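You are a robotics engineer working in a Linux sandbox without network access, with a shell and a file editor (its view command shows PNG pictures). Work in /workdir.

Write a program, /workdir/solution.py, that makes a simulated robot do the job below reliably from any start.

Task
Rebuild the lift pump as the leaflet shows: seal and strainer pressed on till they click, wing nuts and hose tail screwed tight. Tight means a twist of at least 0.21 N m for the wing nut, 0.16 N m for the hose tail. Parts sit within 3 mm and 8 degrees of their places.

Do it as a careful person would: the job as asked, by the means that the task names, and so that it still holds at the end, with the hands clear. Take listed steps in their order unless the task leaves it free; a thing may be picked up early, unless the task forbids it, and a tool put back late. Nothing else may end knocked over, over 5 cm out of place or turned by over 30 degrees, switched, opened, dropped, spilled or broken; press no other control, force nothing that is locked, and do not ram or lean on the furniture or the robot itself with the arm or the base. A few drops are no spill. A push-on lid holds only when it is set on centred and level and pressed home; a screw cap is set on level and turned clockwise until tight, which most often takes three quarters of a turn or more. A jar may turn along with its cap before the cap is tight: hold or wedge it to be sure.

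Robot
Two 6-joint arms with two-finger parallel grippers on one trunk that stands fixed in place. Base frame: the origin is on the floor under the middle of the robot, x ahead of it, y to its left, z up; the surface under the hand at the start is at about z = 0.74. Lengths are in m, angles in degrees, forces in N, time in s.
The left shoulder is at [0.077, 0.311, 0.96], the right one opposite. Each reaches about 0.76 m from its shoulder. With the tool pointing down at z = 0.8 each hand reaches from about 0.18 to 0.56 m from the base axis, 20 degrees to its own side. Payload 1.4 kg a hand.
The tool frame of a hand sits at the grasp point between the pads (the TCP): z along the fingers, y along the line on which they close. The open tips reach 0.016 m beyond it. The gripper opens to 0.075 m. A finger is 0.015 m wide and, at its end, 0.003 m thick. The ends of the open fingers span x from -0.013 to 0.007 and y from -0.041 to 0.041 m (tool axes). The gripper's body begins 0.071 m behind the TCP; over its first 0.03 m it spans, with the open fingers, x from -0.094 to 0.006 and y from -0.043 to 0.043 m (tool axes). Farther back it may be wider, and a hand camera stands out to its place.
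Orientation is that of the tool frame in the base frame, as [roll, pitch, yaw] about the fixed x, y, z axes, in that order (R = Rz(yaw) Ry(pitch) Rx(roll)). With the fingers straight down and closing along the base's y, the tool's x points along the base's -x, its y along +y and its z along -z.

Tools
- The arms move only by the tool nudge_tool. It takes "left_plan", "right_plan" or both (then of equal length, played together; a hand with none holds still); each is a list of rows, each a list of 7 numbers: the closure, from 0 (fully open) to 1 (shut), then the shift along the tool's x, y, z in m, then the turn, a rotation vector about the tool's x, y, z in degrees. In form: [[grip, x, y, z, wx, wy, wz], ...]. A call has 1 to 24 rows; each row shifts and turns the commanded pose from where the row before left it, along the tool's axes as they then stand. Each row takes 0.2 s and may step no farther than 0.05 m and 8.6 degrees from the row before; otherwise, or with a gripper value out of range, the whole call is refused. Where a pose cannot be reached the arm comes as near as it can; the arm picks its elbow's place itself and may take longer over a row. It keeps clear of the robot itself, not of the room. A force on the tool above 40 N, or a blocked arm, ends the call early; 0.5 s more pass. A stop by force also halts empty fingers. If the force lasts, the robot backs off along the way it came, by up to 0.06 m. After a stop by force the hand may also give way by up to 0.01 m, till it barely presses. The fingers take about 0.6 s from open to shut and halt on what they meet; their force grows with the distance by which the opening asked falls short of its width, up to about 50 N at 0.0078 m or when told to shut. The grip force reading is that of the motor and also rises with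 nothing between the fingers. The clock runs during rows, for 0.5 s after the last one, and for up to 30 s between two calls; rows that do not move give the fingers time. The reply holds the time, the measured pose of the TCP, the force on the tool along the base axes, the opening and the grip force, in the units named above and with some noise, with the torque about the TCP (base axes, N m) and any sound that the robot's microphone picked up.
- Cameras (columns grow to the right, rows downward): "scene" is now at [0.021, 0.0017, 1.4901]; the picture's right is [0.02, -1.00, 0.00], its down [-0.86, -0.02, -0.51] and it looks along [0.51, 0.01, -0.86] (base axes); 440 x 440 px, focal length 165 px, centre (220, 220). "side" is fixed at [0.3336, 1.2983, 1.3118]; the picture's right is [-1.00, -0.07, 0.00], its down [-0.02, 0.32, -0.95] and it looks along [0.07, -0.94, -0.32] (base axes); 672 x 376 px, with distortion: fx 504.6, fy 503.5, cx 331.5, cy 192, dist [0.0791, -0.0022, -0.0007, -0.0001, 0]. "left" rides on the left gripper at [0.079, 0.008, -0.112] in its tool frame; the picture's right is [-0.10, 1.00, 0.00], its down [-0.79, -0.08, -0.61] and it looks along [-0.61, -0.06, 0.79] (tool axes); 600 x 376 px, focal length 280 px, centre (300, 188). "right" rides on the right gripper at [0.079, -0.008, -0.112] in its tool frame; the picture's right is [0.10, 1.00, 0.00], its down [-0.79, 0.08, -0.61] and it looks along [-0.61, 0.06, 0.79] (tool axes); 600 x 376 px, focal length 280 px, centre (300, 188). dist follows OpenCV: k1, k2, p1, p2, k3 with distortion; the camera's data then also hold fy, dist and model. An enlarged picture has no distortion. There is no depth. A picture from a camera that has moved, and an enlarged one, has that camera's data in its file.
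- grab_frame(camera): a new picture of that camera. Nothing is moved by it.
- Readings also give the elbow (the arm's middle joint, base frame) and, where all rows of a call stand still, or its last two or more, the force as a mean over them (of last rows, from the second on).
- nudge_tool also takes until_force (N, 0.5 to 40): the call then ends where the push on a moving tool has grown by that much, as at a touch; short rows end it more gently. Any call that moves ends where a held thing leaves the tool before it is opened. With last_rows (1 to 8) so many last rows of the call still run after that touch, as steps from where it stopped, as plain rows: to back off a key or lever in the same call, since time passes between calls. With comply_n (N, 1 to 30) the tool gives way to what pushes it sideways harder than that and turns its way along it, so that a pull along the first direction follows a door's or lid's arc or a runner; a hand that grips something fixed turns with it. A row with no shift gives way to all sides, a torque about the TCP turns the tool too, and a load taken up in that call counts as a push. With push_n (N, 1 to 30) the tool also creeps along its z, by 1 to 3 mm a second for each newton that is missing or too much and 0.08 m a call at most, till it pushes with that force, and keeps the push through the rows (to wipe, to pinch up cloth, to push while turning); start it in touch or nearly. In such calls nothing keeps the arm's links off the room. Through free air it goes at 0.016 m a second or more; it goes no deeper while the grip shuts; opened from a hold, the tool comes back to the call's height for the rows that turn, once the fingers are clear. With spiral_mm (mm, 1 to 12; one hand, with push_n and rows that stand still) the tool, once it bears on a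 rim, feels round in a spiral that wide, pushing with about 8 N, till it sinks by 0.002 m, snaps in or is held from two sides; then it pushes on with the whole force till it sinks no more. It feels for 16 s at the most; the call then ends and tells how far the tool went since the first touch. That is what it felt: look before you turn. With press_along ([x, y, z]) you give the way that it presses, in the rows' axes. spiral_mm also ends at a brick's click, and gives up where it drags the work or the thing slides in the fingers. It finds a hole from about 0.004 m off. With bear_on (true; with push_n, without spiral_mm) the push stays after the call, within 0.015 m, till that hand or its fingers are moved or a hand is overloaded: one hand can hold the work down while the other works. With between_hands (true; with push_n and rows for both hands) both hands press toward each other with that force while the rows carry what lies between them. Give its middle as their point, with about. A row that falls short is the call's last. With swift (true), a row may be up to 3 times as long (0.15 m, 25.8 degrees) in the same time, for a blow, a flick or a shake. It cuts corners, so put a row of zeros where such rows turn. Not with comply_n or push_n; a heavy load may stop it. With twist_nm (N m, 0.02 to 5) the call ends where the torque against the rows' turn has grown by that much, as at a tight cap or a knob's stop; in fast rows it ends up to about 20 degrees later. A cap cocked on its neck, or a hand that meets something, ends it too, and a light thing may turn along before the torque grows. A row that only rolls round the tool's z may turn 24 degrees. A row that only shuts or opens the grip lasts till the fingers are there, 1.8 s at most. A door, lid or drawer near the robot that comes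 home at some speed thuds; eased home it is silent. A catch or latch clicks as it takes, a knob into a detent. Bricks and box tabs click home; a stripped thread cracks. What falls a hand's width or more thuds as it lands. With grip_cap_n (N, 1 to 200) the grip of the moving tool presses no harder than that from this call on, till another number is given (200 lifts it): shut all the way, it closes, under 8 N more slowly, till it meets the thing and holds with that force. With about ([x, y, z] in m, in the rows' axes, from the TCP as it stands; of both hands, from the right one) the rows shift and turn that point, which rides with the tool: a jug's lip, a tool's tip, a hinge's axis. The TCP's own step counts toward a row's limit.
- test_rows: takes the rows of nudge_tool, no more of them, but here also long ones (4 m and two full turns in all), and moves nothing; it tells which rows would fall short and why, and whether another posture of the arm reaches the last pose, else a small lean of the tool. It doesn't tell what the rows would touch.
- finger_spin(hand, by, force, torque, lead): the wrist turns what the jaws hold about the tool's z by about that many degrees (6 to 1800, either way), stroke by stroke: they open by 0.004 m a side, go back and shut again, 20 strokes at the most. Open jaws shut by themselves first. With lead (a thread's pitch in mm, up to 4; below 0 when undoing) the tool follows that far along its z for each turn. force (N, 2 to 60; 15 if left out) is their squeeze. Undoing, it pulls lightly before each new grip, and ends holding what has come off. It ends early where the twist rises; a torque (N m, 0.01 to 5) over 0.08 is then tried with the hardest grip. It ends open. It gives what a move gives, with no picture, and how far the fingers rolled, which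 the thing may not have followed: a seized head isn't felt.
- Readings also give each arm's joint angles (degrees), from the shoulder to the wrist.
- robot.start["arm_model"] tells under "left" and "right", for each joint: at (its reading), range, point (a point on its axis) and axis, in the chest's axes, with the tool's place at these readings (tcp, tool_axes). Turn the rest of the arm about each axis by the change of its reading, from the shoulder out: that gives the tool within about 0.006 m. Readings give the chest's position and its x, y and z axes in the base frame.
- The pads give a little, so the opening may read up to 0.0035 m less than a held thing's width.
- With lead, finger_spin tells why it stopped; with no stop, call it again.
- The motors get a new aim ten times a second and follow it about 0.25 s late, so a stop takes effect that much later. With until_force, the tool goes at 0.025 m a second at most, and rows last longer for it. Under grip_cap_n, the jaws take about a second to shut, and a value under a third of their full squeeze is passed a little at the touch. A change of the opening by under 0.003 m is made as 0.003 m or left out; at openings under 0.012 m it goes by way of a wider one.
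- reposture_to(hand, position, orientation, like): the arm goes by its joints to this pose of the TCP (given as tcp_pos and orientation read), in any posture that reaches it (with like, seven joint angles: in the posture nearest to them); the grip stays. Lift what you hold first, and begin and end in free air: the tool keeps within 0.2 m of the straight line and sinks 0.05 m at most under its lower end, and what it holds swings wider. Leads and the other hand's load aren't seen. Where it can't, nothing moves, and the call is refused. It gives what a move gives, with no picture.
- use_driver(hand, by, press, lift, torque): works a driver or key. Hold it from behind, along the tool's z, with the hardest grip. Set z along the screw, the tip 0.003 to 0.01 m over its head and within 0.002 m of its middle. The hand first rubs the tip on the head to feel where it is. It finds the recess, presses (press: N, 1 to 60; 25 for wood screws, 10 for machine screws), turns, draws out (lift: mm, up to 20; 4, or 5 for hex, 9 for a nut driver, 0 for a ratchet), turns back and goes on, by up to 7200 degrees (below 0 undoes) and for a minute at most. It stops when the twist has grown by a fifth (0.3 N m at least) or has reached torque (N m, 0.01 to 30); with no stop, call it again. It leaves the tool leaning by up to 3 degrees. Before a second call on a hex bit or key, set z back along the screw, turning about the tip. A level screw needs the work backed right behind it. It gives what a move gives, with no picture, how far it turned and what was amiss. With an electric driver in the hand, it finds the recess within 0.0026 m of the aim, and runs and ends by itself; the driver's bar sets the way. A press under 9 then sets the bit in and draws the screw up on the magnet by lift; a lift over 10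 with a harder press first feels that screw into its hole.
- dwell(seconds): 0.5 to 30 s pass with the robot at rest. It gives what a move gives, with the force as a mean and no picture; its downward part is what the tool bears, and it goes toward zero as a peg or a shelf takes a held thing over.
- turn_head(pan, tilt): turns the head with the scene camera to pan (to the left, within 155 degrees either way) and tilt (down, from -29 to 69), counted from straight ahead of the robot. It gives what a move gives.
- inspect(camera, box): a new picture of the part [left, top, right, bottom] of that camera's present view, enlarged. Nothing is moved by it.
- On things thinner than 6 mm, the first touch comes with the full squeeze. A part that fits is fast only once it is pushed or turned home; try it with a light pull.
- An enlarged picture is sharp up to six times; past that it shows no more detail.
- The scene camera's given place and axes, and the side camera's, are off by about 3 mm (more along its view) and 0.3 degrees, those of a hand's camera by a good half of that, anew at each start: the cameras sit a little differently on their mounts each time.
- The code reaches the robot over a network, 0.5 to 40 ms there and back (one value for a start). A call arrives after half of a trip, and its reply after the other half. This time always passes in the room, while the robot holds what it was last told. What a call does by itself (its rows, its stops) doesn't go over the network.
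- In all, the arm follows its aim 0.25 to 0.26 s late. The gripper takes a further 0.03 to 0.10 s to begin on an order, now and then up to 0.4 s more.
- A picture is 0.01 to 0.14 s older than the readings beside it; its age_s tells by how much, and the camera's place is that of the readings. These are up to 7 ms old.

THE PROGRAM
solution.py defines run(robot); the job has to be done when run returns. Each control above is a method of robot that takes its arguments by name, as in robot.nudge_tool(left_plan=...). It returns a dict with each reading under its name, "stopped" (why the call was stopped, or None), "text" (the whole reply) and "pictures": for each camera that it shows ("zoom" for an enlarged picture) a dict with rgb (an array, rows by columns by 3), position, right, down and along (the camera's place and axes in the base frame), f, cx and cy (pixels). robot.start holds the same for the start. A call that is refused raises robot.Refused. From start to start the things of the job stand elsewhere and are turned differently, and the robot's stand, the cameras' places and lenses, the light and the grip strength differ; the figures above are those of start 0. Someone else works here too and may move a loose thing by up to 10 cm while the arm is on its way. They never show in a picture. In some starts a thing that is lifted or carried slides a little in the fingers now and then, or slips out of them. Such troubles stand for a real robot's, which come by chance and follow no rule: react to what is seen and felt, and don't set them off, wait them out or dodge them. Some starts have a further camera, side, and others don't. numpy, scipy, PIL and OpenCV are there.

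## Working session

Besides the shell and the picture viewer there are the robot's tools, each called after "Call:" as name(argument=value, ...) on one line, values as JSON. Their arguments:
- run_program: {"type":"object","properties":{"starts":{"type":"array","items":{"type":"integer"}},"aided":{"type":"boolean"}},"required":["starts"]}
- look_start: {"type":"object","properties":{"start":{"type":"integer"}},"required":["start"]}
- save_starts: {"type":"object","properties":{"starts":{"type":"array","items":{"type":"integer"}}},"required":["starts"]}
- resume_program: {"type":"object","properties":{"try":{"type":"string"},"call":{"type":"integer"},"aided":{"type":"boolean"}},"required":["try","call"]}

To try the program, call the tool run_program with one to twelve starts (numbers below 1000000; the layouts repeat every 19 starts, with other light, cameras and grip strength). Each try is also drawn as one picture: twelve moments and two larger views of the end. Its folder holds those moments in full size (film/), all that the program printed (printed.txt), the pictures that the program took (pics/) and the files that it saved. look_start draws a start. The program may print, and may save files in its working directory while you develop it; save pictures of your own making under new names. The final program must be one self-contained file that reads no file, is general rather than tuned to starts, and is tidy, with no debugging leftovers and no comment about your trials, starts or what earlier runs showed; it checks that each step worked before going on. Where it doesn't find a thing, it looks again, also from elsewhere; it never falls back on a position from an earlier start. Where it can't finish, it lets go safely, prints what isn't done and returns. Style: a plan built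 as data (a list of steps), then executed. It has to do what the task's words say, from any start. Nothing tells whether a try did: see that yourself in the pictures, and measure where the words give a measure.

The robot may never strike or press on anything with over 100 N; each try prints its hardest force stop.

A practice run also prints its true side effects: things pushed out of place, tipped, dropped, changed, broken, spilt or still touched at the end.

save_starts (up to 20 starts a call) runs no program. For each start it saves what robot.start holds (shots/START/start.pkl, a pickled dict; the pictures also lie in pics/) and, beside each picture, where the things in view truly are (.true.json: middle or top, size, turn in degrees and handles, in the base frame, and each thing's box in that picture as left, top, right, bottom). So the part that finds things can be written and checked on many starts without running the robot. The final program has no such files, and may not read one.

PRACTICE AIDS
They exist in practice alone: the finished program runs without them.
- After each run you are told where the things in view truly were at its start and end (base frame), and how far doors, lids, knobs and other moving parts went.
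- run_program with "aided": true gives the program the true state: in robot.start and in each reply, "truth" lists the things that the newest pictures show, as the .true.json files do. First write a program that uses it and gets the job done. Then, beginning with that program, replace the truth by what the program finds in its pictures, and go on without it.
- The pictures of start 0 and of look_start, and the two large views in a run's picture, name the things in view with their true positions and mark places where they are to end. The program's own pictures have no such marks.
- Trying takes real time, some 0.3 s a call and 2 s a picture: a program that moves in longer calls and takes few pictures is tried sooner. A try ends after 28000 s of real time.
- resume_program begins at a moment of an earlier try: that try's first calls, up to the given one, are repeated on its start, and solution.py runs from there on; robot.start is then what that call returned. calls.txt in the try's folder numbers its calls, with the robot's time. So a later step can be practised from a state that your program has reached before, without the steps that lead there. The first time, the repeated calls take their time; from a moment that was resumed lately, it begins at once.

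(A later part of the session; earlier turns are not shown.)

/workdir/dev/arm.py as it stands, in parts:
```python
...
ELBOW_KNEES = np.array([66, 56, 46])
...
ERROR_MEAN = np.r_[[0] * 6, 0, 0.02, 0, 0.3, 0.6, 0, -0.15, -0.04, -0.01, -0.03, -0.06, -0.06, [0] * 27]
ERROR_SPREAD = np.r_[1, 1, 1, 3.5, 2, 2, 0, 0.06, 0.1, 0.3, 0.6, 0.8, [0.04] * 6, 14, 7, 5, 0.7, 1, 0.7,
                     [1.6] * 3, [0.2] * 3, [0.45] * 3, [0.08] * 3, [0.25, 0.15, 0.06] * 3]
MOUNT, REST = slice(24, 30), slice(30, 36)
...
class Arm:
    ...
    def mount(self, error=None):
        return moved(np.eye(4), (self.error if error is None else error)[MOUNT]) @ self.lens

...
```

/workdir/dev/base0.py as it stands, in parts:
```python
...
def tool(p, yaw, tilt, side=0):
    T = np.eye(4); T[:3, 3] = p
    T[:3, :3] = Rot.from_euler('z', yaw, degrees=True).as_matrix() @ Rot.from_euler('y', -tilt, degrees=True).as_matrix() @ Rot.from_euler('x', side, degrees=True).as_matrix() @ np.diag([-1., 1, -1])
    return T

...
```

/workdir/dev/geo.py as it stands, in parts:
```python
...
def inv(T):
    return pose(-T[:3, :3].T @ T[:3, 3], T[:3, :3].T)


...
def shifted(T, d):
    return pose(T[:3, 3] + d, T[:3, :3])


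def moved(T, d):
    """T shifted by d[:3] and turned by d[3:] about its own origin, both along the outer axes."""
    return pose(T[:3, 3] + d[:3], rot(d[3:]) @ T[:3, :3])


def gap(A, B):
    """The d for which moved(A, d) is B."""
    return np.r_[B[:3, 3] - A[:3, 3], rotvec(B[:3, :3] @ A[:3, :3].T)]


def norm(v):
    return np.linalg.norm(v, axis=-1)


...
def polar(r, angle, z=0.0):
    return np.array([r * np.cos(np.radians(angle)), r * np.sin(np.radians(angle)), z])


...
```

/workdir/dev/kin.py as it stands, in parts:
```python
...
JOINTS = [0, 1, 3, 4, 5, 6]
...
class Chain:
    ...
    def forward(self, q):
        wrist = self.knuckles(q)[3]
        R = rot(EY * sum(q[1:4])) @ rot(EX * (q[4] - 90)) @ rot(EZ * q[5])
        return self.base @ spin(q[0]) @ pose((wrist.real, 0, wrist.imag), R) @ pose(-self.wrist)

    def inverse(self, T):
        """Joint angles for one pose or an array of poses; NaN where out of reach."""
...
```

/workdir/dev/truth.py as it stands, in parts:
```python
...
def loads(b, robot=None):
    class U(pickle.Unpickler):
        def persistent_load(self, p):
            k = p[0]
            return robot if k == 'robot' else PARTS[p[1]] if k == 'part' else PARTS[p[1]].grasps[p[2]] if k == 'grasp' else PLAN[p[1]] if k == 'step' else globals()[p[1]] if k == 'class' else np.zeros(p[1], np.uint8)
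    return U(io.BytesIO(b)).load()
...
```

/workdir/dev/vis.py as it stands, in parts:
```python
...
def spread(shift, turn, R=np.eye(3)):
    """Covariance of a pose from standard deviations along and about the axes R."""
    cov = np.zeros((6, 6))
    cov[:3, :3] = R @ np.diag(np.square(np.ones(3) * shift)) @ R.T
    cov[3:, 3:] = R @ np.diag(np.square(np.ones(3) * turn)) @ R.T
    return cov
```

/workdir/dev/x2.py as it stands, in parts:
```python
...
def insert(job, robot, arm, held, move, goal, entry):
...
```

Call:
run_program(starts=[116,104,114,95,128,129], aided=true)

```text
start 116: the program ran to its end; ended at 235 s after 248 calls; force stops 0; side effects: none; picture: runs/049_start116/film.png
truly, at the start (base frame, m): pump impeller middle [0.42, 0.15, 0.769], turned -90.0 degrees; pump gasket middle [0.53, 0.134, 0.764], turned -90.0 degrees; pump cover middle [0.367, -0.227, 0.766], turned 114.0 degrees; valve poppet middle [0.519, 0.246, 0.773], turned -74.0 degrees; shaft seal middle [0.42, 0.085, 0.765], turned -90.0 degrees; wing nut middle [0.325, 0.088, 0.747], turned -122.0 degrees; wing nut middle [0.442, -0.339, 0.747], turned 68.0 degrees; wing nut middle [0.32, -0.054, 0.747], turned 82.0 degrees; inlet strainer middle [0.46, -0.215, 0.765], turned 76.0 degrees; hose tail middle [0.421, 0.287, 0.758], turned -1.0 degrees; pump motor middle [0.495, -0.02, 0.797], turned -90.0 degrees; lift pump kit board middle [0.495, -0.03, 0.753], turned -90.0 degrees
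truly, at the end (base frame, m): pump impeller middle [0.42, 0.15, 0.769], turned -90.0 degrees; pump gasket middle [0.53, 0.134, 0.764], turned -90.0 degrees; pump cover middle [0.367, -0.227, 0.766], turned 114.0 degrees; valve poppet middle [0.519, 0.246, 0.773], turned -74.0 degrees; shaft seal middle [0.42, 0.085, 0.765], turned -90.0 degrees; wing nut middle [0.325, 0.088, 0.747], turned -122.0 degrees; wing nut middle [0.442, -0.339, 0.747], turned 68.0 degrees; wing nut middle [0.32, -0.054, 0.747], turned 82.0 degrees; inlet strainer middle [0.46, -0.215, 0.765], turned 76.0 degrees; hose tail middle [0.421, 0.287, 0.758], turned -1.0 degrees; pump motor middle [0.495, -0.02, 0.797], turned -90.0 degrees; lift pump kit board middle [0.495, -0.03, 0.753], turned -90.0 degrees; lift pump leaflet middle [0.766, -0.064, 0.873], turned -81.0 degrees

start 104: the program ran to its end; ended at 231 s after 245 calls; force stops 0; side effects: none; picture: runs/049_start104/film.png
truly, at the start (base frame, m): pump impeller middle [0.42, 0.2, 0.769], turned -90.0 degrees; pump gasket middle [0.53, 0.184, 0.764], turned -90.0 degrees; pump cover middle [0.507, -0.162, 0.766], turned -40.0 degrees; valve poppet middle [0.632, 0.304, 0.759], turned 95.0 degrees; shaft seal middle [0.42, 0.135, 0.765], turned -90.0 degrees; wing nut middle [0.348, -0.201, 0.747], turned 9.0 degrees; wing nut middle [0.386, -0.094, 0.761], turned -94.0 degrees; wing nut middle [0.346, -0.28, 0.747], turned 70.0 degrees; inlet strainer middle [0.459, -0.295, 0.751], turned -129.0 degrees; hose tail middle [0.575, 0.257, 0.772], turned 103.0 degrees; pump motor middle [0.495, 0.03, 0.797], turned -90.0 degrees; lift pump kit board middle [0.495, 0.02, 0.753], turned -90.0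 degrees; orange t-shirt middle [0.634, -0.422, 0.777], its own corners (two of the hem, then the upper outer ends) [[0.562, -0.421, 0.741], [0.633, -0.408, 0.742], [0.686, -0.511, 0.741], [0.585, -0.348, 0.742]], the middle of its top edge [0.723, -0.433, 0.745], 18% lying open
truly, at the end (base frame, m): pump impeller middle [0.42, 0.2, 0.769], turned -90.0 degrees; pump gasket middle [0.53, 0.184, 0.764], turned -90.0 degrees; pump cover middle [0.507, -0.162, 0.766], turned -40.0 degrees; valve poppet middle [0.632, 0.304, 0.759], turned 95.0 degrees; shaft seal middle [0.42, 0.135, 0.765], turned -90.0 degrees; wing nut middle [0.348, -0.201, 0.747], turned 9.0 degrees; wing nut middle [0.386, -0.094, 0.761], turned -94.0 degrees; wing nut middle [0.346, -0.28, 0.747], turned 70.0 degrees; inlet strainer middle [0.459, -0.295, 0.751], turned -129.0 degrees; hose tail middle [0.575, 0.257, 0.772], turned 103.0 degrees; pump motor middle [0.495, 0.03, 0.797], turned -90.0 degrees; lift pump kit board middle [0.495, 0.02, 0.753], turned -90.0 degrees; lift pump leaflet middle [0.785, -0.003, 0.873], turned -81.0 degrees; orange t-shirt middle [0.634, -0.422, 0.777], its own corners (two of the hem, then the upper outer ends) [[0.562, -0.421, 0.741], [0.633, -0.408, 0.742], [0.686, -0.511, 0.741], [0.585, -0.348, 0.742]], the middle of its top edge [0.723, -0.433, 0.745], 18% lying open

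start 114: the program ran to its end; ended at 242 s after 251 calls; force stops 0; side effects: none; picture: runs/049_start114/film.png
truly, at the start (base frame, m): pump impeller middle [0.42, 0.2, 0.769], turned -90.0 degrees; pump gasket middle [0.53, 0.184, 0.764], turned -90.0 degrees; pump cover middle [0.346, -0.003, 0.761], turned 7.0 degrees; valve poppet middle [0.463, 0.265, 0.773], turned -56.0 degrees; shaft seal middle [0.42, 0.135, 0.765], turned -90.0 degrees; wing nut middle [0.634, -0.166, 0.746], turned 55.0 degrees; wing nut middle [0.576, -0.045, 0.761], turned -156.0 degrees; wing nut middle [0.373, -0.25, 0.761], turned 33.0 degrees; inlet strainer middle [0.566, -0.254, 0.765], turned 16.0 degrees; hose tail middle [0.355, 0.33, 0.758], turned 46.0 degrees; orange t-shirt middle [0.634, -0.422, 0.777], its own corners (two of the hem, then the upper outer ends) [[0.562, -0.421, 0.741], [0.633, -0.408, 0.742], [0.686, -0.511, 0.741], [0.585, -0.348, 0.742]], the middle of its top edge [0.723, -0.433, 0.745], 18% lying open
truly, at the end (base frame, m): pump impeller middle [0.42, 0.2, 0.769], turned -90.0 degrees; pump gasket middle [0.53, 0.184, 0.764], turned -90.0 degrees; pump cover middle [0.346, -0.003, 0.761], turned 7.0 degrees; valve poppet middle [0.463, 0.265, 0.773], turned -56.0 degrees; shaft seal middle [0.42, 0.135, 0.765], turned -90.0 degrees; wing nut middle [0.634, -0.166, 0.746], turned 55.0 degrees; wing nut middle [0.576, -0.045, 0.761], turned -156.0 degrees; wing nut middle [0.373, -0.25, 0.761], turned 33.0 degrees; inlet strainer middle [0.566, -0.254, 0.765], turned 16.0 degrees; hose tail middle [0.355, 0.33, 0.758], turned 46.0 degrees; pump motor middle [0.495, 0.03, 0.797], turned -90.0 degrees; lift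 pump kit board middle [0.495, 0.02, 0.753], turned -90.0 degrees; lift pump leaflet middle [0.769, 0.009, 0.873], turned -91.0 degrees

start 95: the program ran to its end; ended at 240 s after 258 calls; force stops 0; side effects: none; picture: runs/049_start95/film.png
truly, at the start (base frame, m): pump impeller middle [0.42, 0.2, 0.769], turned -90.0 degrees; pump gasket middle [0.53, 0.184, 0.764], turned -90.0 degrees; pump cover middle [0.346, -0.003, 0.761], turned 7.0 degrees; valve poppet middle [0.463, 0.265, 0.773], turned -56.0 degrees; shaft seal middle [0.42, 0.135, 0.765], turned -90.0 degrees; wing nut middle [0.576, -0.045, 0.761], turned -156.0 degrees; wing nut middle [0.373, -0.25, 0.761], turned 33.0 degrees; inlet strainer middle [0.566, -0.254, 0.765], turned 16.0 degrees; hose tail middle [0.355, 0.33, 0.758], turned 46.0 degrees; pump motor middle [0.495, 0.03, 0.797], turned -90.0 degrees; lift pump kit board middle [0.495, 0.02, 0.753], turned -90.0 degrees; orange t-shirt middle [0.634, -0.422, 0.777], its own corners (two of the hem, then the upper outer ends) [[0.562, -0.421, 0.741], [0.633, -0.408, 0.742], [0.686, -0.511, 0.741], [0.585, -0.348, 0.742]], the middle of its top edge [0.723, -0.433, 0.745], 18% lying open
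truly, at the end (base frame, m): pump impeller middle [0.42, 0.2, 0.769], turned -90.0 degrees; pump gasket middle [0.53, 0.184, 0.764], turned -90.0 degrees; pump cover middle [0.346, -0.003, 0.761], turned 7.0 degrees; valve poppet middle [0.463, 0.265, 0.773], turned -56.0 degrees; shaft seal middle [0.42, 0.135, 0.765], turned -90.0 degrees; wing nut middle [0.576, -0.045, 0.761], turned -156.0 degrees; wing nut middle [0.373, -0.25, 0.761], turned 33.0 degrees; inlet strainer middle [0.566, -0.254, 0.765], turned 16.0 degrees; hose tail middle [0.355, 0.33, 0.758], turned 46.0 degrees; pump motor middle [0.495, 0.03, 0.797], turned -90.0 degrees; lift pump kit board middle [0.495, 0.02, 0.753], turned -90.0 degrees; lift pump leaflet middle [0.769, 0.009, 0.873], turned -91.0 degrees

start 128: the program ran to its end; ended at 233 s after 256 calls; force stops 0; side effects: none; picture: runs/049_start128/film.png
truly, at the start (base frame, m): pump impeller middle [0.42, 0.15, 0.769], turned -90.0 degrees; pump gasket middle [0.53, 0.134, 0.764], turned -90.0 degrees; pump cover middle [0.545, -0.191, 0.766], turned -90.0 degrees; valve poppet middle [0.604, 0.201, 0.773], turned 5.0 degrees; shaft seal middle [0.42, 0.085, 0.765], turned -90.0 degrees; wing nut middle [0.397, -0.359, 0.747], turned -176.0 degrees; wing nut middle [0.403, -0.271, 0.761], turned 108.0 degrees; wing nut middle [0.608, -0.031, 0.761], turned -142.0 degrees; inlet strainer middle [0.598, 0.043, 0.765], turned -133.0 degrees; hose tail middle [0.426, 0.303, 0.758], turned 2.0 degrees; pump motor middle [0.495, -0.02, 0.797], turned -90.0 degrees; lift pump kit board middle [0.495, -0.03, 0.753], turned -90.0 degrees
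truly, at the end (base frame, m): pump impeller middle [0.42, 0.15, 0.769], turned -90.0 degrees; pump gasket middle [0.53, 0.134, 0.764], turned -90.0 degrees; pump cover middle [0.545, -0.191, 0.766], turned -90.0 degrees; valve poppet middle [0.604, 0.201, 0.773], turned 5.0 degrees; shaft seal middle [0.42, 0.085, 0.765], turned -90.0 degrees; wing nut middle [0.397, -0.359, 0.747], turned -176.0 degrees; wing nut middle [0.403, -0.271, 0.761], turned 108.0 degrees; wing nut middle [0.608, -0.031, 0.761], turned -142.0 degrees; inlet strainer middle [0.598, 0.043, 0.765], turned -133.0 degrees; hose tail middle [0.426, 0.303, 0.758], turned 2.0 degrees; pump motor middle [0.495, -0.02, 0.797], turned -90.0 degrees; lift pump kit board middle [0.495, -0.03, 0.753], turned -90.0 degrees; lift pump leaflet middle [0.759, -0.055, 0.873], turned -87.0 degrees

start 129: the program ran to its end; ended at 231 s after 248 calls; force stops 0; side effects: none; picture: runs/049_start129/film.png
truly, at the start (base frame, m): pump impeller middle [0.47, 0.2, 0.769], turned -90.0 degrees; pump gasket middle [0.58, 0.184, 0.764], turned -90.0 degrees; pump cover middle [0.392, -0.032, 0.757], turned 78.0 degrees; valve poppet middle [0.654, 0.324, 0.759], turned -160.0 degrees; shaft seal middle [0.47, 0.135, 0.765], turned -90.0 degrees; wing nut middle [0.404, -0.141, 0.747], turned -18.0 degrees; wing nut middle [0.63, -0.249, 0.761], turned -76.0 degrees; wing nut middle [0.501, -0.201, 0.761], turned -112.0 degrees; inlet strainer middle [0.361, -0.229, 0.751], turned 104.0 degrees; hose tail middle [0.618, 0.268, 0.772], turned 111.0 degrees; pump motor middle [0.545, 0.03, 0.797], turned -90.0 degrees; lift pump kit board middle [0.545, 0.02, 0.753], turned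 -90.0 degrees
truly, at the end (base frame, m): pump impeller middle [0.47, 0.2, 0.769], turned -90.0 degrees; pump gasket middle [0.58, 0.184, 0.764], turned -90.0 degrees; pump cover middle [0.392, -0.032, 0.757], turned 78.0 degrees; valve poppet middle [0.654, 0.324, 0.759], turned -160.0 degrees; shaft seal middle [0.47, 0.135, 0.765], turned -90.0 degrees; wing nut middle [0.404, -0.141, 0.747], turned -18.0 degrees; wing nut middle [0.63, -0.249, 0.761], turned -76.0 degrees; wing nut middle [0.501, -0.201, 0.761], turned -112.0 degrees; inlet strainer middle [0.361, -0.229, 0.751], turned 104.0 degrees; hose tail middle [0.618, 0.268, 0.772], turned 111.0 degrees; pump motor middle [0.545, 0.03, 0.797], turned -90.0 degrees; lift pump kit board middle [0.545, 0.02, 0.753], turned -90.0 degrees; lift pump leaflet middle [0.835, -0.035, 0.873], turned -104.0 degrees
```

```bash
cd /workdir && cat > t93.py <<'E'
import sys,re,pickle; sys.path.insert(0,'/workdir/dev')
from off import *
from scipy.optimize import least_squares
np.set_printoptions(precision=2,suppress=True,linewidth=220)
def jac(ch,q):
  here=ch.forward(q); return np.array([gap(here,ch.forward(q+d))/0.01 for d in 0.01*np.eye(6)]).T
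def load(s,h):
  job=loads(open('runs/049_start%d/ck_ready.pkl'%s,'rb').read())['job']; arm=job.arms[h]
  D=[d for d in pickle.load(open('runs/049_start%d/data.pkl'%s,'rb')) if d['hand']==arm.hand and d['share']>0.45]
  for d in D: d['tool']=d['camera']@inv(arm.mount()); d['Ji']=np.linalg.inv(jac(arm.chain,d['q']))
  return job,arm,D
def base(arm,d,e):
  arm.way=d['way']; return arm.tool(d['q'],np.r_[e[:24],np.zeros(21)])
W=np.array([1,1,1,4,4,4.])
if __name__=='__main__':
 for s in map(int,sys.argv[1].split(',')):
  for h in (0,1):
    job,arm,D=load(s,h)
    sp=np.maximum(ERROR_SPREAD[:24],1e-3)
    def old(x,d): return shifted(base(arm,d,x),np.maximum(ELBOW_KNEES-d['q'][2],0)@x[24:33].reshape(3,3))
    def new(x,d):
      c=x[18:21]+x[24:27]; return shifted(base(arm,d,x),-c*(1-min(1,x[27]/np.abs(d['Ji'][:,:3]@c).max())))
    for name,f,m,sg in [('old',old,np.zeros(9),ERROR_SPREAD[36:]),('new',new,np.r_[0,0,0,6.],np.r_[5,5,5,2.])]:
      mean,sig=np.r_[ERROR_MEAN[:24],m],np.r_[sp,sg]
      res=lambda x: np.r_[np.ravel([gap(f(x,d),d['tool'])*W/0.5 for d in D]),(x-mean)/sig]
      x=least_squares(res,np.r_[arm.error[:24],m],x_scale=sig,max_nfev=12).x
      r=np.array([gap(f(x,d),d['tool']) for d in D])
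      print(s,arm.hand[0],len(D),name,'rms',np.sqrt((r**2).mean(0)),'max %.1f'%norm(r[:,:3]).max(),'off',x[:6],'stand',x[18:21],x[24:] if name=='new' else '')
E
(OMP_NUM_THREADS=1 python3 t93.py 116,114,128 > a.txt &  OMP_NUM_THREADS=1 python3 t93.py 104,95,129 > b.txt; wait); cat a.txt b.txt
```

```text
116 l 41 old rms [0.44 0.35 0.4  0.08 0.08 0.04] max 1.8 off [-0.06 -0.14 -0.38  3.37 -0.25 -1.32] stand [12.88 -5.15 -3.34] 
116 l 41 new rms [0.44 0.39 0.41 0.08 0.08 0.04] max 1.7 off [-0.06 -0.06 -0.32  3.33 -0.24 -1.32] stand [12.67 -4.79 -2.94] [-9.04  3.76  3.56  2.23]
116 r 41 old rms [2.22 0.88 0.5  0.23 0.16 0.22] max 6.4 off [ 0.43 -3.33  2.12  6.3   0.91  3.27] stand [ 29.14  -7.38 -10.4 ] 
116 r 41 new rms [0.92 0.68 0.46 0.15 0.19 0.21] max 2.7 off [0.3  0.24 0.77 5.58 0.74 3.09] stand [25.63 -8.36 -3.5 ] [4.74 0.48 6.71 9.92]
114 l 42 old rms [0.29 0.45 0.27 0.06 0.04 0.05] max 1.6 off [ 0.18 -0.36 -0.4  -2.16  0.7   2.43] stand [-8.7  -5.98  1.53] 
114 l 42 new rms [0.3  0.46 0.29 0.06 0.04 0.05] max 1.7 off [ 0.18 -0.26 -0.42 -2.17  0.71  2.42] stand [-8.44 -6.21  1.54] [0. 0. 0. 6.]
114 r 42 old rms [1.18 0.68 0.41 0.07 0.11 0.08] max 4.2 off [0.49 0.47 0.65 4.39 0.89 1.92] stand [ 20.22 -10.68  -2.33] 
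114 r 42 new rms [0.54 0.6  0.37 0.05 0.11 0.07] max 2.1 off [0.47 0.9  0.1  4.69 0.78 1.94] stand [ 19.76 -11.12  -3.54] [ 4.1   3.67  7.86 11.9 ]
128 l 41 old rms [0.53 0.58 0.29 0.06 0.06 0.06] max 1.6 off [-0.18 -0.44 -0.03  2.78  0.42  0.16] stand [11.95  1.94 -3.05] 
128 l 41 new rms [0.48 0.58 0.27 0.06 0.06 0.06] max 1.6 off [-0.18 -0.31 -0.07  2.68  0.44  0.16] stand [11.98  2.19 -2.4 ] [-4.79 -3.86  5.31  5.59]
128 r 42 old rms [0.36 0.35 0.29 0.07 0.06 0.06] max 1.9 off [-0.04 -0.09  0.01  2.29  0.31  1.17] stand [ 7.5  -0.42 -3.5 ] 
128 r 42 new rms [0.37 0.36 0.3  0.07 0.06 0.06] max 1.9 off [-0.04 -0.08 -0.08  2.44  0.31  1.18] stand [ 7.36 -0.5  -4.1 ] [0. 0. 0. 6.]
104 l 42 old rms [0.68 0.52 0.45 0.09 0.16 0.11] max 2.1 off [ 0.04  0.33  0.39  5.76 -0.74  3.55] stand [18.94 -0.18 -6.09] 
104 l 42 new rms [0.65 0.57 0.47 0.09 0.16 0.11] max 2.3 off [ 0.04  0.3   0.45  5.58 -0.75  3.56] stand [19.39 -0.51 -5.48] [ -1.18 -10.45  11.15  10.43]
104 r 42 old rms [0.32 0.3  0.27 0.05 0.06 0.04] max 0.9 off [ 0.3   0.56  0.25 -0.92  1.65  0.99] stand [-4.66  4.63 -0.04] 
104 r 42 new rms [0.38 0.3  0.28 0.05 0.06 0.04] max 1.0 off [ 0.3   0.43  0.46 -1.2   1.66  0.99] stand [-3.92  5.16  0.63] [0. 0. 0. 6.]
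95 l 42 old rms [0.36 0.24 0.19 0.05 0.05 0.05] max 0.8 off [ 0.16 -0.19  0.01 -1.82  0.77  2.32] stand [-3.69  2.82 -1.4 ] 
95 l 42 new rms [0.38 0.24 0.19 0.05 0.06 0.05] max 0.9 off [ 0.16 -0.22  0.14 -1.94  0.77  2.33] stand [-3.46  2.64 -0.98] [0. 0. 0. 6.]
95 r 42 old rms [0.9  0.64 0.44 0.06 0.08 0.05] max 3.9 off [ 0.48  0.26 -0.1   4.74  0.71  1.82] stand [24.71 -1.3  -5.09] 
95 r 42 new rms [0.43 0.58 0.38 0.05 0.08 0.05] max 2.0 off [ 0.46  0.7  -0.46  4.91  0.64  1.82] stand [24.   -1.72 -5.31] [-3.52 -5.19  9.41 10.05]
129 l 42 old rms [0.25 0.3  0.26 0.03 0.04 0.05] max 1.0 off [ 0.14 -0.08  0.   -1.52  0.18 -0.44] stand [-4.39 -1.9   0.97] 
129 l 42 new rms [0.26 0.31 0.27 0.03 0.04 0.05] max 1.1 off [ 0.14 -0.06 -0.03 -1.54  0.19 -0.44] stand [-4.27 -1.92  1.05] [0. 0. 0. 6.]
129 r 42 old rms [0.75 0.66 0.46 0.05 0.07 0.09] max 3.0 off [ 0.25  0.89 -0.44 -3.05  0.5   0.51] stand [-12.15  -4.54   0.94] 
129 r 42 new rms [0.69 0.64 0.46 0.05 0.06 0.09] max 2.6 off [ 0.18  0.77 -0.09 -3.03  0.31  0.54] stand [-13.15  -4.49   2.17] [-0.28  7.11  2.45  5.75]
```

```bash
cd /workdir && cat > t94.py <<'E'
from t93 import *
s,h=int(sys.argv[1]),int(sys.argv[2])
job,arm,D=load(s,h)
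sp=np.maximum(ERROR_SPREAD[:24],1e-3)
def new(x,d):
  c=x[18:21]+x[24:27]; return shifted(base(arm,d,x),-c*(1-min(1,x[27]/np.abs(d['Ji'][:,:3]@c).max())))
m,sg=np.r_[0,0,0,6.],np.r_[5,5,5,2.]
mean,sig=np.r_[ERROR_MEAN[:24],m],np.r_[sp,sg]
res=lambda x: np.r_[np.ravel([gap(new(x,d),d['tool'])*W/0.5 for d in D]),(x-mean)/sig]
x=least_squares(res,np.r_[arm.error[:24],m],x_scale=sig,max_nfev=12).x
c=x[18:21]+x[24:27]; print(c,x[27])
np.set_printoptions(precision=1)
for d in sorted(D,key=lambda d:np.abs(d['Ji'][:,:3]@c).max()):
  print((d['Ji'][:,:3]@c), 'loss',gap(base(arm,d,x),d['tool']),'q',d['q'].round(), 'w',d['way'][0].round(), 'tot %.0f'%norm(gap(arm.chain.forward(d['q']),d['tool'])[:3]), 'dj %.1f'%np.abs(np.array(d['joints'])[JOINTS]-d['q']).max())
E
OMP_NUM_THREADS=1 python3 t94.py 116 1 | sed 's/  */ /g'
```

```text
[30.37 -7.88 3.21] 9.916255294211352
[-3.3 2.8 -5.2 -1.6 -0.9 -5.1] loss [ 0.3 -1. -1.1 -0.1 0.1 -0.2] q [ 46. 44. 66. 54. 142. 74.] w 1.0 tot 28 dj 0.2
[-3.5 1.7 -3.6 -2.6 -0.4 -5.7] loss [ 0.4 -0.3 0.6 -0.1 -0.1 -0.3] q [ 51. 46. 68. 58. 142. 85.] w 1.0 tot 28 dj 0.2
[-3.3 3.5 -5.8 0.4 -1.8 -3.4] loss [ 0.3 -0.3 -0.2 0. -0. -0.1] q [ 37. 29. 94. 25. 124. 46.] w -1.0 tot 24 dj 0.2
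[-3.4 3.3 -6. 0.4 -1. -4. ] loss [ 0.3 -0.2 -0.3 0. -0.1 -0.1] q [ 46. 40. 68. 55. 126. 70.] w 1.0 tot 28 dj 0.2
[-3.2 3.5 -6.2 2.4 -2.7 -1.7] loss [ 0.3 -0. -0.9 -0.2 -0. -0.1] q [ 36. 29. 103. -11. 102. 7.] w -1.0 tot 30 dj 0.2
[-3.3 3.6 -6.4 0.4 -1.3 -3.8] loss [-0.1 0.3 -0.7 -0.1 -0.2 -0.1] q [ 43. 38. 71. 47. 129. 62.] w 1.0 tot 27 dj 0.2
[-3. 3.7 -6.8 1.3 -1.8 -3.1] loss [ 0.7 -0.7 -0. -0. -0. -0. ] q [ 41. 43. 75. 26. 126. 44.] w 1.0 tot 28 dj 0.1
[-3.1 3.6 -6.8 0.3 -0.6 -4.2] loss [-0.6 0.1 -0.4 0. -0.1 -0.1] q [ 39. 44. 71. 55. 133. 81.] w -1.0 tot 22 dj 0.3
[-3.2 3.6 -6.9 0. -0.7 -4.5] loss [ 0.5 -1.1 0.1 0.1 -0.1 -0.2] q [ 44. 48. 61. 59. 137. 77.] w 1.0 tot 27 dj 0.3
[-3.2 4.3 -7.4 3.8 -2. -2.6] loss [ 0.6 0.1 0.1 -0.2 -0.1 -0.2] q [ 34. 27. 93. 21. 73. -27.] w 1.0 tot 28 dj 0.3
[-3.1 4.4 -7.9 3.8 -1.6 -2.7] loss [-0.1 0.2 -0.4 -0.1 -0.1 -0.1] q [ 37. 34. 82. 34. 82. -18.] w 1.0 tot 27 dj 0.3
[-3.2 4.5 -8. 2.7 -1.2 -3. ] loss [ 0.5 -0.5 -0.6 0.1 -0.1 -0.2] q [ 40. 38. 69. 50. 106. 41.] w 1.0 tot 27 dj 0.2
[-2.7 4.4 -8.1 4.3 -2.1 -1.8] loss [ 0.1 -0.2 0.5 -0.2 -0.2 -0.1] q [ 28. 33. 95. -0. 69. -21.] w -1.0 tot 26 dj 0.3
[-3. 4.3 -8.1 1.1 -1.4 -3.8] loss [-1.1 -0.8 0.6 0. -0.1 0.1] q [ 43. 48. 57. 46. 135. 59.] w 1.0 tot 27 dj 0.2
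[-2.9 4.8 -8.2 5.2 -1.9 -2.8] loss [-0.1 -0. -0.1 -0.2 -0.1 -0.2] q [ 27. 24. 99. 15. 49. -44.] w -1.0 tot 25 dj 0.2
[-2.9 4.4 -8.3 1.8 -1.4 -3.3] loss [ 0.2 -0.7 -0.2 0.1 -0.1 0. ] q [ 41. 48. 63. 41. 128. 53.] w 1.0 tot 28 dj 0.1
[-3. 4.8 -8.8 4. -1.3 -2.7] loss [ 0.4 -0.1 -0.2 0. -0.1 -0.1] q [38. 39. 71. 44. 89. -3.] w 1.0 tot 26 dj 0.3
[-2.3 5.5 -9.2 5.2 -1.4 -2.4] loss [-0.1 -0.4 0.6 -0.2 -0.1 -0.2] q [ 19. 26. 96. 20. 51. -49.] w -1.0 tot 21 dj 0.3
[-3.1 4.7 -9.2 1.2 -0.5 -4.5] loss [-2.3 0.2 0.3 0.1 -0.1 -0.1] q [ 44. 52. 49. 70. 137. 81.] w -1.0 tot 22 dj 0.4
[-2.9 4.8 -9.2 2.1 -1.2 -3.5] loss [-0.1 -1.1 0.1 0. -0.1 -0.1] q [ 42. 52. 55. 49. 131. 61.] w -1.0 tot 25 dj 0.2
[-3. 5. -9.7 2. -0.1 -4. ] loss [-1.4 -0.1 -0.5 0.3 -0.2 -0.1] q [ 39. 49. 55. 74. 131. 92.] w -1.0 tot 22 dj 0.3
[-2.7 5.7 -9.9 3.7 -1.1 -2.6] loss [-0.3 -0.4 0.1 0.2 -0.3 -0.2] q [ 30. 37. 69. 51. 103. 35.] w -1.0 tot 21 dj 0.2
[ -2.9 5.4 -10.3 2.9 -0.3 -3.5] loss [-2. -0.2 0.2 0.2 -0.2 -0.3] q [ 36. 47. 58. 68. 123. 86.] w -1.0 tot 21 dj 0.2
[ -2.8 5.6 -10.5 3.9 -1.4 -2.6] loss [-2.3 0.3 0.5 0.1 -0.1 -0. ] q [ 37. 49. 59. 42. 113. 39.] w -1.0 tot 24 dj 0.2
[ -2.7 6. -10.8 5.5 -1.3 -2.5] loss [-0.3 -0.5 0.2 -0.2 -0.1 -0.1] q [ 30. 38. 69. 44. 72. -39.] w 1.0 tot 25 dj 0.3
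[ -3.1 5.6 -11. 3.6 -0.1 -3.6] loss [-5.5 1.5 -0.6 0.2 -0.1 -0. ] q [ 43. 55. 48. 75. 121. 93.] w 1.0 tot 25 dj 0.5
[ -2.9 6. -11.1 6.2 -0.8 -3. ] loss [-1.9 0.7 -0.3 -0.2 -0. -0.1] q [ 34. 42. 65. 56. 67. -65.] w -1.0 tot 25 dj 0.2
[ -2.7 6.3 -11.6 4.9 -1.1 -2.5] loss [-3.5 0.8 -0.3 0.2 -0.1 -0. ] q [34. 44. 59. 52. 98. 22.] w -1.0 tot 22 dj 0.3
[ -2.8 7.4 -14.1 6.4 -0.6 -2.8] loss [-9.6 2.7 -1.2 0.2 0. 0.2] q [36. 51. 49. 68. 98. 52.] w 1.0 tot 22 dj 0.2
[ -2.8 7.5 -14.5 7. -0.8 -2.7] loss [-10.7 3. -0.9 0.2 0.3 0.3] q [37. 52. 48. 63. 90. -1.] w 1.0 tot 23 dj 0.2
[ -2.6 8.2 -15.4 7.2 -1. -2.4] loss [-10.2 2.4 -1.6 0.3 0.4 0.3] q [32. 49. 49. 59. 89. -2.] w -1.0 tot 22 dj 0.5
[ -2.8 8.1 -15.5 7.9 -0.7 -2.8] loss [-11.5 3.8 -1.6 -0.1 0.4 0.3] q [ 37. 51. 47. 68. 80. -50.] w 1.0 tot 25 dj 0.3
[ -2.7 8.3 -15.9 6.5 -0.2 -2.9] loss [-11.7 3.6 -0.8 0.2 -0. 0.2] q [ 32. 53. 46. 78. 113. 94.] w -1.0 tot 19 dj 0.7
[ -2.5 8.5 -16. 8. -0.6 -2.5] loss [-10.8 3.9 -1. -0.1 0.3 0.3] q [ 28. 49. 51. 66. 79. -56.] w -1.0 tot 21 dj 0.2
[ -2.3 8.3 -16.1 10.4 -1. -3.4] loss [-11.1 3. -0.3 -0.2 0.1 0.3] q [ 27. 50. 57. 48. 39. -70.] w -1.0 tot 23 dj 0.1
[ -2.3 8.5 -16.3 11. -0.2 -4.1] loss [-10. 3. -0.4 -0.1 0.1 0.1] q [ 24. 50. 60. 66. 35. -96.] w -1.0 tot 19 dj 0.2
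[ -2.5 8.7 -16.5 8.4 -0.4 -2.6] loss [-11.6 3.6 -0.9 -0.2 0.3 0.2] q [ 29. 50. 50. 71. 77. -82.] w -1.0 tot 23 dj 0.1
[ -2.6 9.1 -17.4 8.5 -0.3 -2.6] loss [-12.8 4.6 -1.4 -0.1 0.4 0.3] q [ 31. 52. 46. 75. 84. -92.] w 1.0 tot 24 dj 0.4
[ -2.7 9.2 -17.6 7.6 -0.8 -2.7] loss [-13.2 3.7 -1.8 0.2 0.2 0.3] q [ 34. 52. 42. 68. 107. 55.] w 1.0 tot 23 dj 0.2
[ -2.4 10.5 -20.7 11.9 -0.8 -2.9] loss [-17. 5.6 -1.8 -0.2 0.4 0.4] q [ 30. 57. 44. 59. 52. -70.] w -1.0 tot 27 dj 0.2
[ -2.3 13. -25.4 15.1 0. -3.5] loss [-17.9 6.8 -2.1 -0. 0.2 0.5] q [ 24. 58. 42. 80. 40. -102.] w 1.0 tot 23 dj 0.3
```

```bash
cd /workdir && cat > t95.py <<'E'
from t93 import *
def models(arm):
  ch=arm.chain
  def stand(x,T): return moved(ch.base,x[18:24])@inv(ch.base)@T
  def q1(x,d): return d['q']+x[:6]+x[6:12]*ch.load(d['q']+x[:6])+x[12:18]*d['way']
  def lim(dq,L,o): return dq*min(1,L/np.linalg.norm(dq,o))
  def fwd(o):
    def f(x,d): return gap(stand(x,ch.forward(q1(x,d)+lim(d['Ji'][:,:3]@x[24:27],x[27],o))),d['tool'])
    return f
  def rev(o,exact):
    def f(x,d):
      T=inv(stand(x,np.eye(4)))@d['tool']; qt=ch.inverse(T)
      if 'Jt' not in d: d['Jt']=np.linalg.inv(jac(ch,ch.inverse(d['tool'])))
      dq=qt-ch.inverse(shifted(T,-x[24:27])) if exact else d['Jt'][:,:3]@x[24:27]
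      return np.nan_to_num(gap(ch.forward(np.nan_to_num(q1(x,d)+lim(dq,x[27],o))),T))
    return f
  return dict(fmax=fwd(np.inf),fnorm=fwd(2),rmax=rev(np.inf,0),rnorm=rev(2,0),xmax=rev(np.inf,1))
if __name__=='__main__':
 for a in sys.argv[1:]:
    s,h=map(int,a.split(','))
    job,arm,D=load(s,h); sp=np.maximum(ERROR_SPREAD[:24],1e-3); sp[18:21]=5,5,3
    for name,f in models(arm).items():
      mean,sig=np.r_[ERROR_MEAN[:24],0,0,0,11],np.r_[sp,15,10,10,4]
      res=lambda x: np.r_[np.ravel([f(x,d)*W/0.5 for d in D]),(x-mean)/sig]
      x0=np.r_[arm.error[:24],arm.error[18:21],9]; x0[18:21]=0
      r0=least_squares(res,x0,x_scale=sig,max_nfev=14); x=r0.x
      r=np.array([f(x,d) for d in D])
      print(s,arm.hand[0],name,'cost %.0f'%r0.cost,'rms',np.sqrt((r**2).mean(0)),'max %.1f'%norm(r[:,:3]).max(),'off',x[:6],'stand',x[18:24],x[24:])
E
(OMP_NUM_THREADS=1 python3 t95.py 116,1 114,1 129,1 > a.txt &  OMP_NUM_THREADS=1 python3 t95.py 104,0 95,1 128,0 > b.txt; wait); cat a.txt b.txt | sed 's/  */ /g'
```

```text
116 r fmax cost 292 rms [0.87 0.7 0.43 0.18 0.23 0.2 ] max 2.5 off [0.32 0.31 1. 5.21 0.87 3.07] stand [-3.89 -0.33 -5.02 -0.07 -0.86 0.16] [30.69 -7.36 3.77 10.42]
116 r fnorm cost 329 rms [1.01 0.81 0.43 0.17 0.24 0.2 ] max 3.1 off [0.3 0.31 1.12 5.17 0.85 3.05] stand [-3.85 -0.68 -5.31 -0.01 -0.97 0.15] [30.97 -6.51 3.95 13.56]
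116 r rmax cost 277 rms [0.86 0.73 0.45 0.16 0.2 0.21] max 2.6 off [0.3 0.27 0.86 5.27 0.81 3.08] stand [-4.11 -0.74 -5.59 0.13 -0.83 0.15] [29.79 -8.28 3.12 11.07]
116 r rnorm cost 309 rms [0.97 0.84 0.45 0.15 0.2 0.21] max 3.4 off [0.29 0.24 1.03 5.16 0.81 3.06] stand [-3.74 -1.3 -5.53 0.17 -0.89 0.14] [29.78 -7.33 3.23 13.96]
116 r xmax cost 320 rms [1.05 0.8 0.46 0.15 0.21 0.22] max 5.0 off [ 0.3 0.83 -0.02 5.88 0.68 3.1 ] stand [-5.98 1.26 -7.24 0.11 -0.97 0.13] [ 30.23 -10.45 3.03 11.11]
114 r fmax cost 85 rms [0.38 0.48 0.4 0.06 0.13 0.06] max 2.0 off [0.5 0.83 0.44 4.32 0.9 1.91] stand [-3.46 0.15 -7.35 -0.24 -1.34 0.24] [ 24.98 -10.46 4.86 12.78]
114 r fnorm cost 82 rms [0.35 0.46 0.38 0.06 0.13 0.06] max 2.0 off [0.49 0.86 0.43 4.31 0.88 1.91] stand [-2.89 -0.5 -7.82 -0.23 -1.36 0.24] [24.46 -9.74 5.36 16.61]
114 r rmax cost 101 rms [0.55 0.53 0.35 0.05 0.12 0.07] max 2.2 off [0.47 1.08 0.11 4.49 0.77 1.94] stand [-7.88 0.96 -7.2 -0.17 -1.28 0.23] [ 27.75 -12.3 4.48 17.38]
114 r rnorm cost 99 rms [0.52 0.52 0.35 0.05 0.12 0.07] max 2.2 off [0.46 1.11 0.09 4.5 0.76 1.94] stand [-7.23 0.28 -7.53 -0.16 -1.3 0.23] [ 27.12 -11.61 4.77 22.05]
114 r xmax cost 95 rms [0.48 0.56 0.39 0.06 0.11 0.07] max 2.1 off [0.49 0.86 0.27 4.61 0.77 1.97] stand [-2.61 -0.68 -6.49 -0.13 -1.27 0.23] [ 22.76 -10.53 2.83 12.36]
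129 r fmax cost 122 rms [0.72 0.64 0.45 0.05 0.07 0.09] max 2.9 off [ 0.19 0.74 0.06 -3.33 0.33 0.53] stand [ 0.98 -8. -2.57 -0.6 -1.04 0.09] [-13.31 3.82 6.12 5.3 ]
129 r fnorm cost 121 rms [0.65 0.7 0.46 0.05 0.07 0.09] max 2.8 off [ 0.19 0.95 0.06 -3.27 0.34 0.54] stand [ 2.79 -6.5 -1.49 -0.58 -1.05 0.09] [-15.45 2.18 5.38 8.84]
129 r rmax cost 214 rms [1.07 0.8 0.63 0.06 0.07 0.09] max 5.2 off [ 0.29 0.96 -0.02 -3.47 0.61 0.5 ] stand [-0.93 -0.43 -1.27 -0.22 -1.09 0.14] [-12.07 -5.9 4.68 11. ]
129 r rnorm cost 138 rms [0.76 0.7 0.5 0.05 0.07 0.08] max 3.0 off [ 0.18 1.06 -0.42 -2.92 0.32 0.54] stand [-0.77 -6.1 -3.01 -0.56 -1.02 0.09] [-13.41 0.39 5.36 6.63]
129 r xmax cost 109 rms [0.67 0.6 0.42 0.05 0.07 0.09] max 2.3 off [ 0.16 0.87 -0.19 -3.05 0.28 0.53] stand [-0.42 -7.03 -2.42 -0.6 -1.02 0.07] [-12.9 2.61 5.06 5.17]
104 l fmax cost 176 rms [0.67 0.63 0.49 0.09 0.17 0.11] max 2.3 off [ 0.04 0.79 0.81 5.18 -0.74 3.55] stand [ 2.69 9.81 -8.73 -0.52 -1.64 0.02] [ 17.91 -10.98 5.57 10.65]
104 l fnorm cost 178 rms [0.67 0.63 0.49 0.09 0.17 0.11] max 2.3 off [ 0.04 0.8 0.79 5.19 -0.74 3.55] stand [ 2.67 9.68 -8.73 -0.52 -1.64 0.02] [ 17.9 -10.82 5.54 12.95]
104 l rmax cost 169 rms [0.67 0.58 0.49 0.09 0.16 0.11] max 2.3 off [ 0.04 0.43 0.43 5.6 -0.78 3.56] stand [ 3.05 9.49 -10.33 -0.41 -1.39 0.02] [16.25 -9.49 4.42 10.27]
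104 l rnorm cost 170 rms [0.67 0.58 0.49 0.09 0.16 0.11] max 2.4 off [ 0.04 0.43 0.42 5.61 -0.78 3.56] stand [ 3.02 9.4 -10.32 -0.41 -1.39 0.02] [16.25 -9.37 4.4 12.51]
104 l xmax cost 166 rms [0.66 0.58 0.47 0.09 0.17 0.11] max 2.2 off [ 0.05 0.45 0.43 5.47 -0.75 3.56] stand [ 2.68 9.78 -9.57 -0.38 -1.39 0.01] [ 16.68 -10.18 4.36 10.44]
95 r fmax cost 80 rms [0.39 0.52 0.39 0.06 0.09 0.05] max 2.0 off [ 0.48 0.75 -0.15 4.55 0.75 1.79] stand [ 5.4 6.2 -7.99 -0.09 -1.43 0.23] [19.84 -7.46 3.95 9.75]
95 r fnorm cost 77 rms [0.38 0.51 0.36 0.06 0.1 0.05] max 2.0 off [ 0.48 0.79 -0.19 4.54 0.73 1.8 ] stand [ 6.05 5.66 -8.78 -0.09 -1.43 0.23] [19.21 -6.89 4.81 12.5 ]
95 r rmax cost 140 rms [0.83 0.69 0.42 0.06 0.08 0.05] max 2.9 off [ 0.47 0.79 -0.63 4.88 0.71 1.8 ] stand [13.41 -2.36 -7.06 -0.02 -1.24 0.23] [ 9.8 -0.41 2.07 6.01]
95 r rnorm cost 138 rms [0.82 0.69 0.41 0.06 0.08 0.05] max 2.8 off [ 0.46 0.79 -0.64 4.89 0.71 1.8 ] stand [13.31 -2.36 -7.26 -0.02 -1.25 0.23] [ 9.92 -0.37 2.16 7.6 ]
95 r xmax cost 84 rms [0.42 0.59 0.4 0.06 0.08 0.05] max 2.1 off [ 0.48 0.68 -0.31 4.8 0.65 1.83] stand [ 4.66 6.97 -7.64 -0.01 -1.35 0.21] [19.61 -8.7 2.37 10.23]
128 l fmax cost 60 rms [0.39 0.54 0.28 0.06 0.06 0.06] max 1.6 off [-0.17 -0.33 0.13 2.53 0.44 0.18] stand [-5.24 -1.95 -0.58 0.29 -0.51 -0.08] [17.97 3.44 -1.27 11.98]
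128 l fnorm cost 61 rms [0.39 0.55 0.28 0.06 0.06 0.06] max 1.6 off [-0.17 -0.32 0.15 2.53 0.44 0.18] stand [-4.51 -0.62 -0.3 0.27 -0.53 -0.08] [17.26 2.1 -1.55 14.81]
128 l rmax cost 67 rms [0.43 0.54 0.28 0.06 0.06 0.06] max 1.5 off [-0.17 -0.41 -0.02 2.71 0.47 0.16] stand [-10.56 -3.85 -1.32 0.28 -0.43 -0.08] [22.66 5.9 -1.47 18.25]
128 l rnorm cost 70 rms [0.43 0.55 0.28 0.06 0.06 0.06] max 1.5 off [-0.17 -0.39 -0.02 2.72 0.46 0.16] stand [-9.61 -2.38 -1.1 0.27 -0.45 -0.08] [21.69 4.47 -1.69 22.37]
128 l xmax cost 69 rms [0.47 0.56 0.29 0.06 0.06 0.06] max 1.6 off [-0.19 -0.43 0.04 2.77 0.43 0.14] stand [-3.33 4.1 -2.11 0.25 -0.43 -0.1 ] [15.42 -1.68 -0.81 15.85]
```

```bash
cd /workdir && cat > t96.py <<'E'
from t93 import *
def flex(ch,q,c):
  a,b=ch.bones[:2]*np.exp(-1j*np.radians(np.cumsum(q[1:3]))); span=a+b
  return abs(np.degrees((span.real*(c@polar(1,q[0]))+span.imag*c[2])/(a*b.conjugate()).imag))+1e-9
def fade(ch,q,c,L): return np.maximum(1-np.array(L)/flex(ch,q,c),0)
M=dict(
 old=(lambda ch,q,x: np.maximum(ELBOW_KNEES-q[2],0)@x[36:].reshape(3,3),[0]*9,ERROR_SPREAD[36:]),
 non=(lambda ch,q,x: -(x[18:21]+x[36:39])*fade(ch,q,x[18:21]+x[36:39],x[39]),[0,0,6,10],[4,6,3,1.5]),
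 lin=(lambda ch,q,x: fade(ch,q,x[18:21]*(1,1,0),(6,8.5,11))@x[36:].reshape(3,3),[0]*9,[10,4,2]*3),
 mix=(lambda ch,q,x: fade(ch,q,x[18:21]*(1,1,0),(6.5,9,11.5))@(x[36:].reshape(3,3)-np.outer((0.15,0.55,0.3),x[18:21]*(1,1,0))),[0]*9,[7,4,2]*3),
 mix2=(lambda ch,q,x: fade(ch,q,x[18:21]*(1,1,0),(7.5,11))@(x[36:].reshape(2,3)-x[18:21]*(0.5,0.5,0)),[0]*6,[9,5,3]*2),
)
def runf(job,arm,D,f,m,sg):
  x=np.r_[ERROR_MEAN[:36],m]; sp=np.r_[ERROR_SPREAD[:36],sg]; cov=np.diag(sp**2); x[MOUNT]=arm.error[MOUNT]; cov[MOUNT,MOUNT]=arm.cov[MOUNT,MOUNT]
  T=job.bench.board; out=[]; q=D[0]['q']
  for d in D:
    dec=np.ones(len(x)); dec[REST]=np.exp(-norm(d['q']-q)/25); q=d['q']; x=x*dec; cov=cov*np.outer(dec,dec)+np.diag((1-dec**2)*sp**2)
    arm.way=d['way']
    tool=lambda x: shifted(arm.tool(q,np.r_[x[:36],np.zeros(9)]),f(arm.chain,q,x))
    cam=lambda x: tool(x)@arm.mount(x)
    see=lambda x: gap(T,d['camera']@inv(cam(x))@T)
    before=tool(x); s0=see(x); H=np.array([(see(x+e)-s0)/0.01 for e in 0.01*np.eye(len(x))]).T
    R=np.linalg.inv(d['info']+1e-6*np.eye(6))+spread(0.02,0.005); S=H@cov@H.T+R
    if s0@np.linalg.solve(S,s0)>50:
      cov=cov.copy(); cov[REST,REST]+=np.diag(np.array([6,6,6,.6,.6,.6])**2); S=H@cov@H.T+R
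    K=cov@H.T@np.linalg.inv(S); goal=s0-H@K@s0; G=cov@H.T@np.linalg.inv(S-R+spread(0.02,0.005))
    for _ in range(3): x=x+G@(goal-see(x))
    cov=cov-K@S@K.T; out.append(norm(gap(before,tool(x))[:3]))
  return np.array(out[4:])
for a in sys.argv[1:]:
    s,h=map(int,a.split(',')); job,arm,D=load(s,h); line=a
    for name,(f,m,sg) in M.items():
      rng=np.random.default_rng(0); r=np.array([runf(job,arm,[D[k] for k in rng.permutation(len(D))[:26]],f,m,sg) for _ in range(4)])
      line+=' | %s %.2f %.2f max %.1f'%(name,np.sqrt((r[:,:8]**2).mean()),np.sqrt((r[:,8:]**2).mean()),r.max(1).mean())
    print(line)
E
(OMP_NUM_THREADS=1 python3 t96.py 116,1 114,1 129,1 116,0 104,1 > a.txt &  OMP_NUM_THREADS=1 python3 t96.py 104,0 95,1 128,0 114,0 > b.txt; wait); cat a.txt b.txt | sed 's/  */ /g'
```

```text
116,1 | old 4.05 3.21 max 9.5 | non 5.32 4.59 max 6.5 | lin 6.47 4.76 max 8.2 | mix 5.33 4.64 max 6.4 | mix2 5.41 4.62 max 6.5
114,1 | old 2.29 1.97 max 6.3 | non 2.39 2.20 max 7.4 | lin 2.05 2.22 max 7.6 | mix 1.87 1.47 max 4.8 | mix2 1.91 1.29 max 4.7
129,1 | old 2.11 1.05 max 4.1 | non 2.30 1.48 max 5.3 | lin 2.40 1.44 max 5.7 | mix 2.09 1.11 max 4.4 | mix2 2.11 1.26 max 4.6
116,0 | old 0.99 0.91 max 2.1 | non 0.83 0.81 max 1.8 | lin 0.92 0.86 max 1.9 | mix 0.91 0.81 max 1.9 | mix2 0.87 0.86 max 1.9
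104,1 | old 0.66 0.51 max 1.1 | non 0.54 0.48 max 0.9 | lin 0.54 0.48 max 0.9 | mix 0.54 0.48 max 0.9 | mix2 0.54 0.48 max 0.9
104,0 | old 1.76 1.06 max 3.2 | non 3.39 2.41 max 6.3 | lin 3.20 2.31 max 6.2 | mix 3.33 2.31 max 6.5 | mix2 3.30 2.45 max 6.4
95,1 | old 1.34 1.42 max 3.4 | non 1.61 1.22 max 3.5 | lin 1.33 1.31 max 3.6 | mix 1.35 1.23 max 2.9 | mix2 1.33 1.19 max 3.1
128,0 | old 1.06 0.93 max 2.1 | non 0.98 0.85 max 1.8 | lin 0.97 0.82 max 1.8 | mix 0.97 0.84 max 1.8 | mix2 0.98 0.85 max 1.8
114,0 | old 0.79 0.64 max 1.6 | non 0.73 0.62 max 1.5 | lin 0.73 0.62 max 1.5 | mix 0.73 0.62 max 1.5 | mix2 0.73 0.62 max 1.5
```

```bash
cd /workdir && python3 - <<'E'
s=open('t96.py').read()
s=s.replace("[D[k] for k in rng.permutation(len(D))[:26]]","order(arm,D,rng)").replace("for a in sys.argv[1:]:","""def order(arm,D,rng):
  P=[D[k] for k in rng.permutation(len(D))]; first=[d for d in P if flex(arm.chain,d['q'],np.array([26,-8,0]))<8.5][:3]
  return (first+[d for d in P if not any(d is e for e in first)])[:26]
for a in sys.argv[1:]:""")
open('t96.py','w').write(s)
E
(OMP_NUM_THREADS=1 python3 t96.py 116,1 114,1 129,1 > a.txt &  OMP_NUM_THREADS=1 python3 t96.py 104,0 95,1 128,0 > b.txt; wait); cat a.txt b.txt | sed 's/  */ /g'
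```

```text
116,1 | old 4.02 3.21 max 9.2 | non 2.25 1.26 max 4.5 | lin 4.41 1.92 max 6.3 | mix 3.70 1.92 max 5.9 | mix2 3.69 3.54 max 7.6
114,1 | old 2.46 1.95 max 6.2 | non 2.48 2.21 max 7.4 | lin 1.77 1.69 max 4.5 | mix 1.71 1.37 max 4.2 | mix2 2.60 1.72 max 5.8
129,1 | old 2.18 1.02 max 4.2 | non 2.29 1.48 max 5.2 | lin 2.31 1.09 max 4.9 | mix 1.97 1.09 max 4.1 | mix2 1.96 0.98 max 3.9
104,0 | old 1.90 1.04 max 3.5 | non 2.31 1.13 max 3.9 | lin 2.16 1.18 max 4.1 | mix 2.36 1.22 max 4.8 | mix2 2.51 1.26 max 4.9
95,1 | old 2.07 1.41 max 5.1 | non 1.47 1.16 max 3.1 | lin 1.94 1.22 max 4.7 | mix 1.37 1.20 max 2.9 | mix2 1.43 1.22 max 3.0
128,0 | old 0.93 1.03 max 2.3 | non 0.76 0.92 max 1.8 | lin 0.76 0.92 max 1.8 | mix 0.76 0.91 max 1.7 | mix2 0.76 0.92 max 1.8
```

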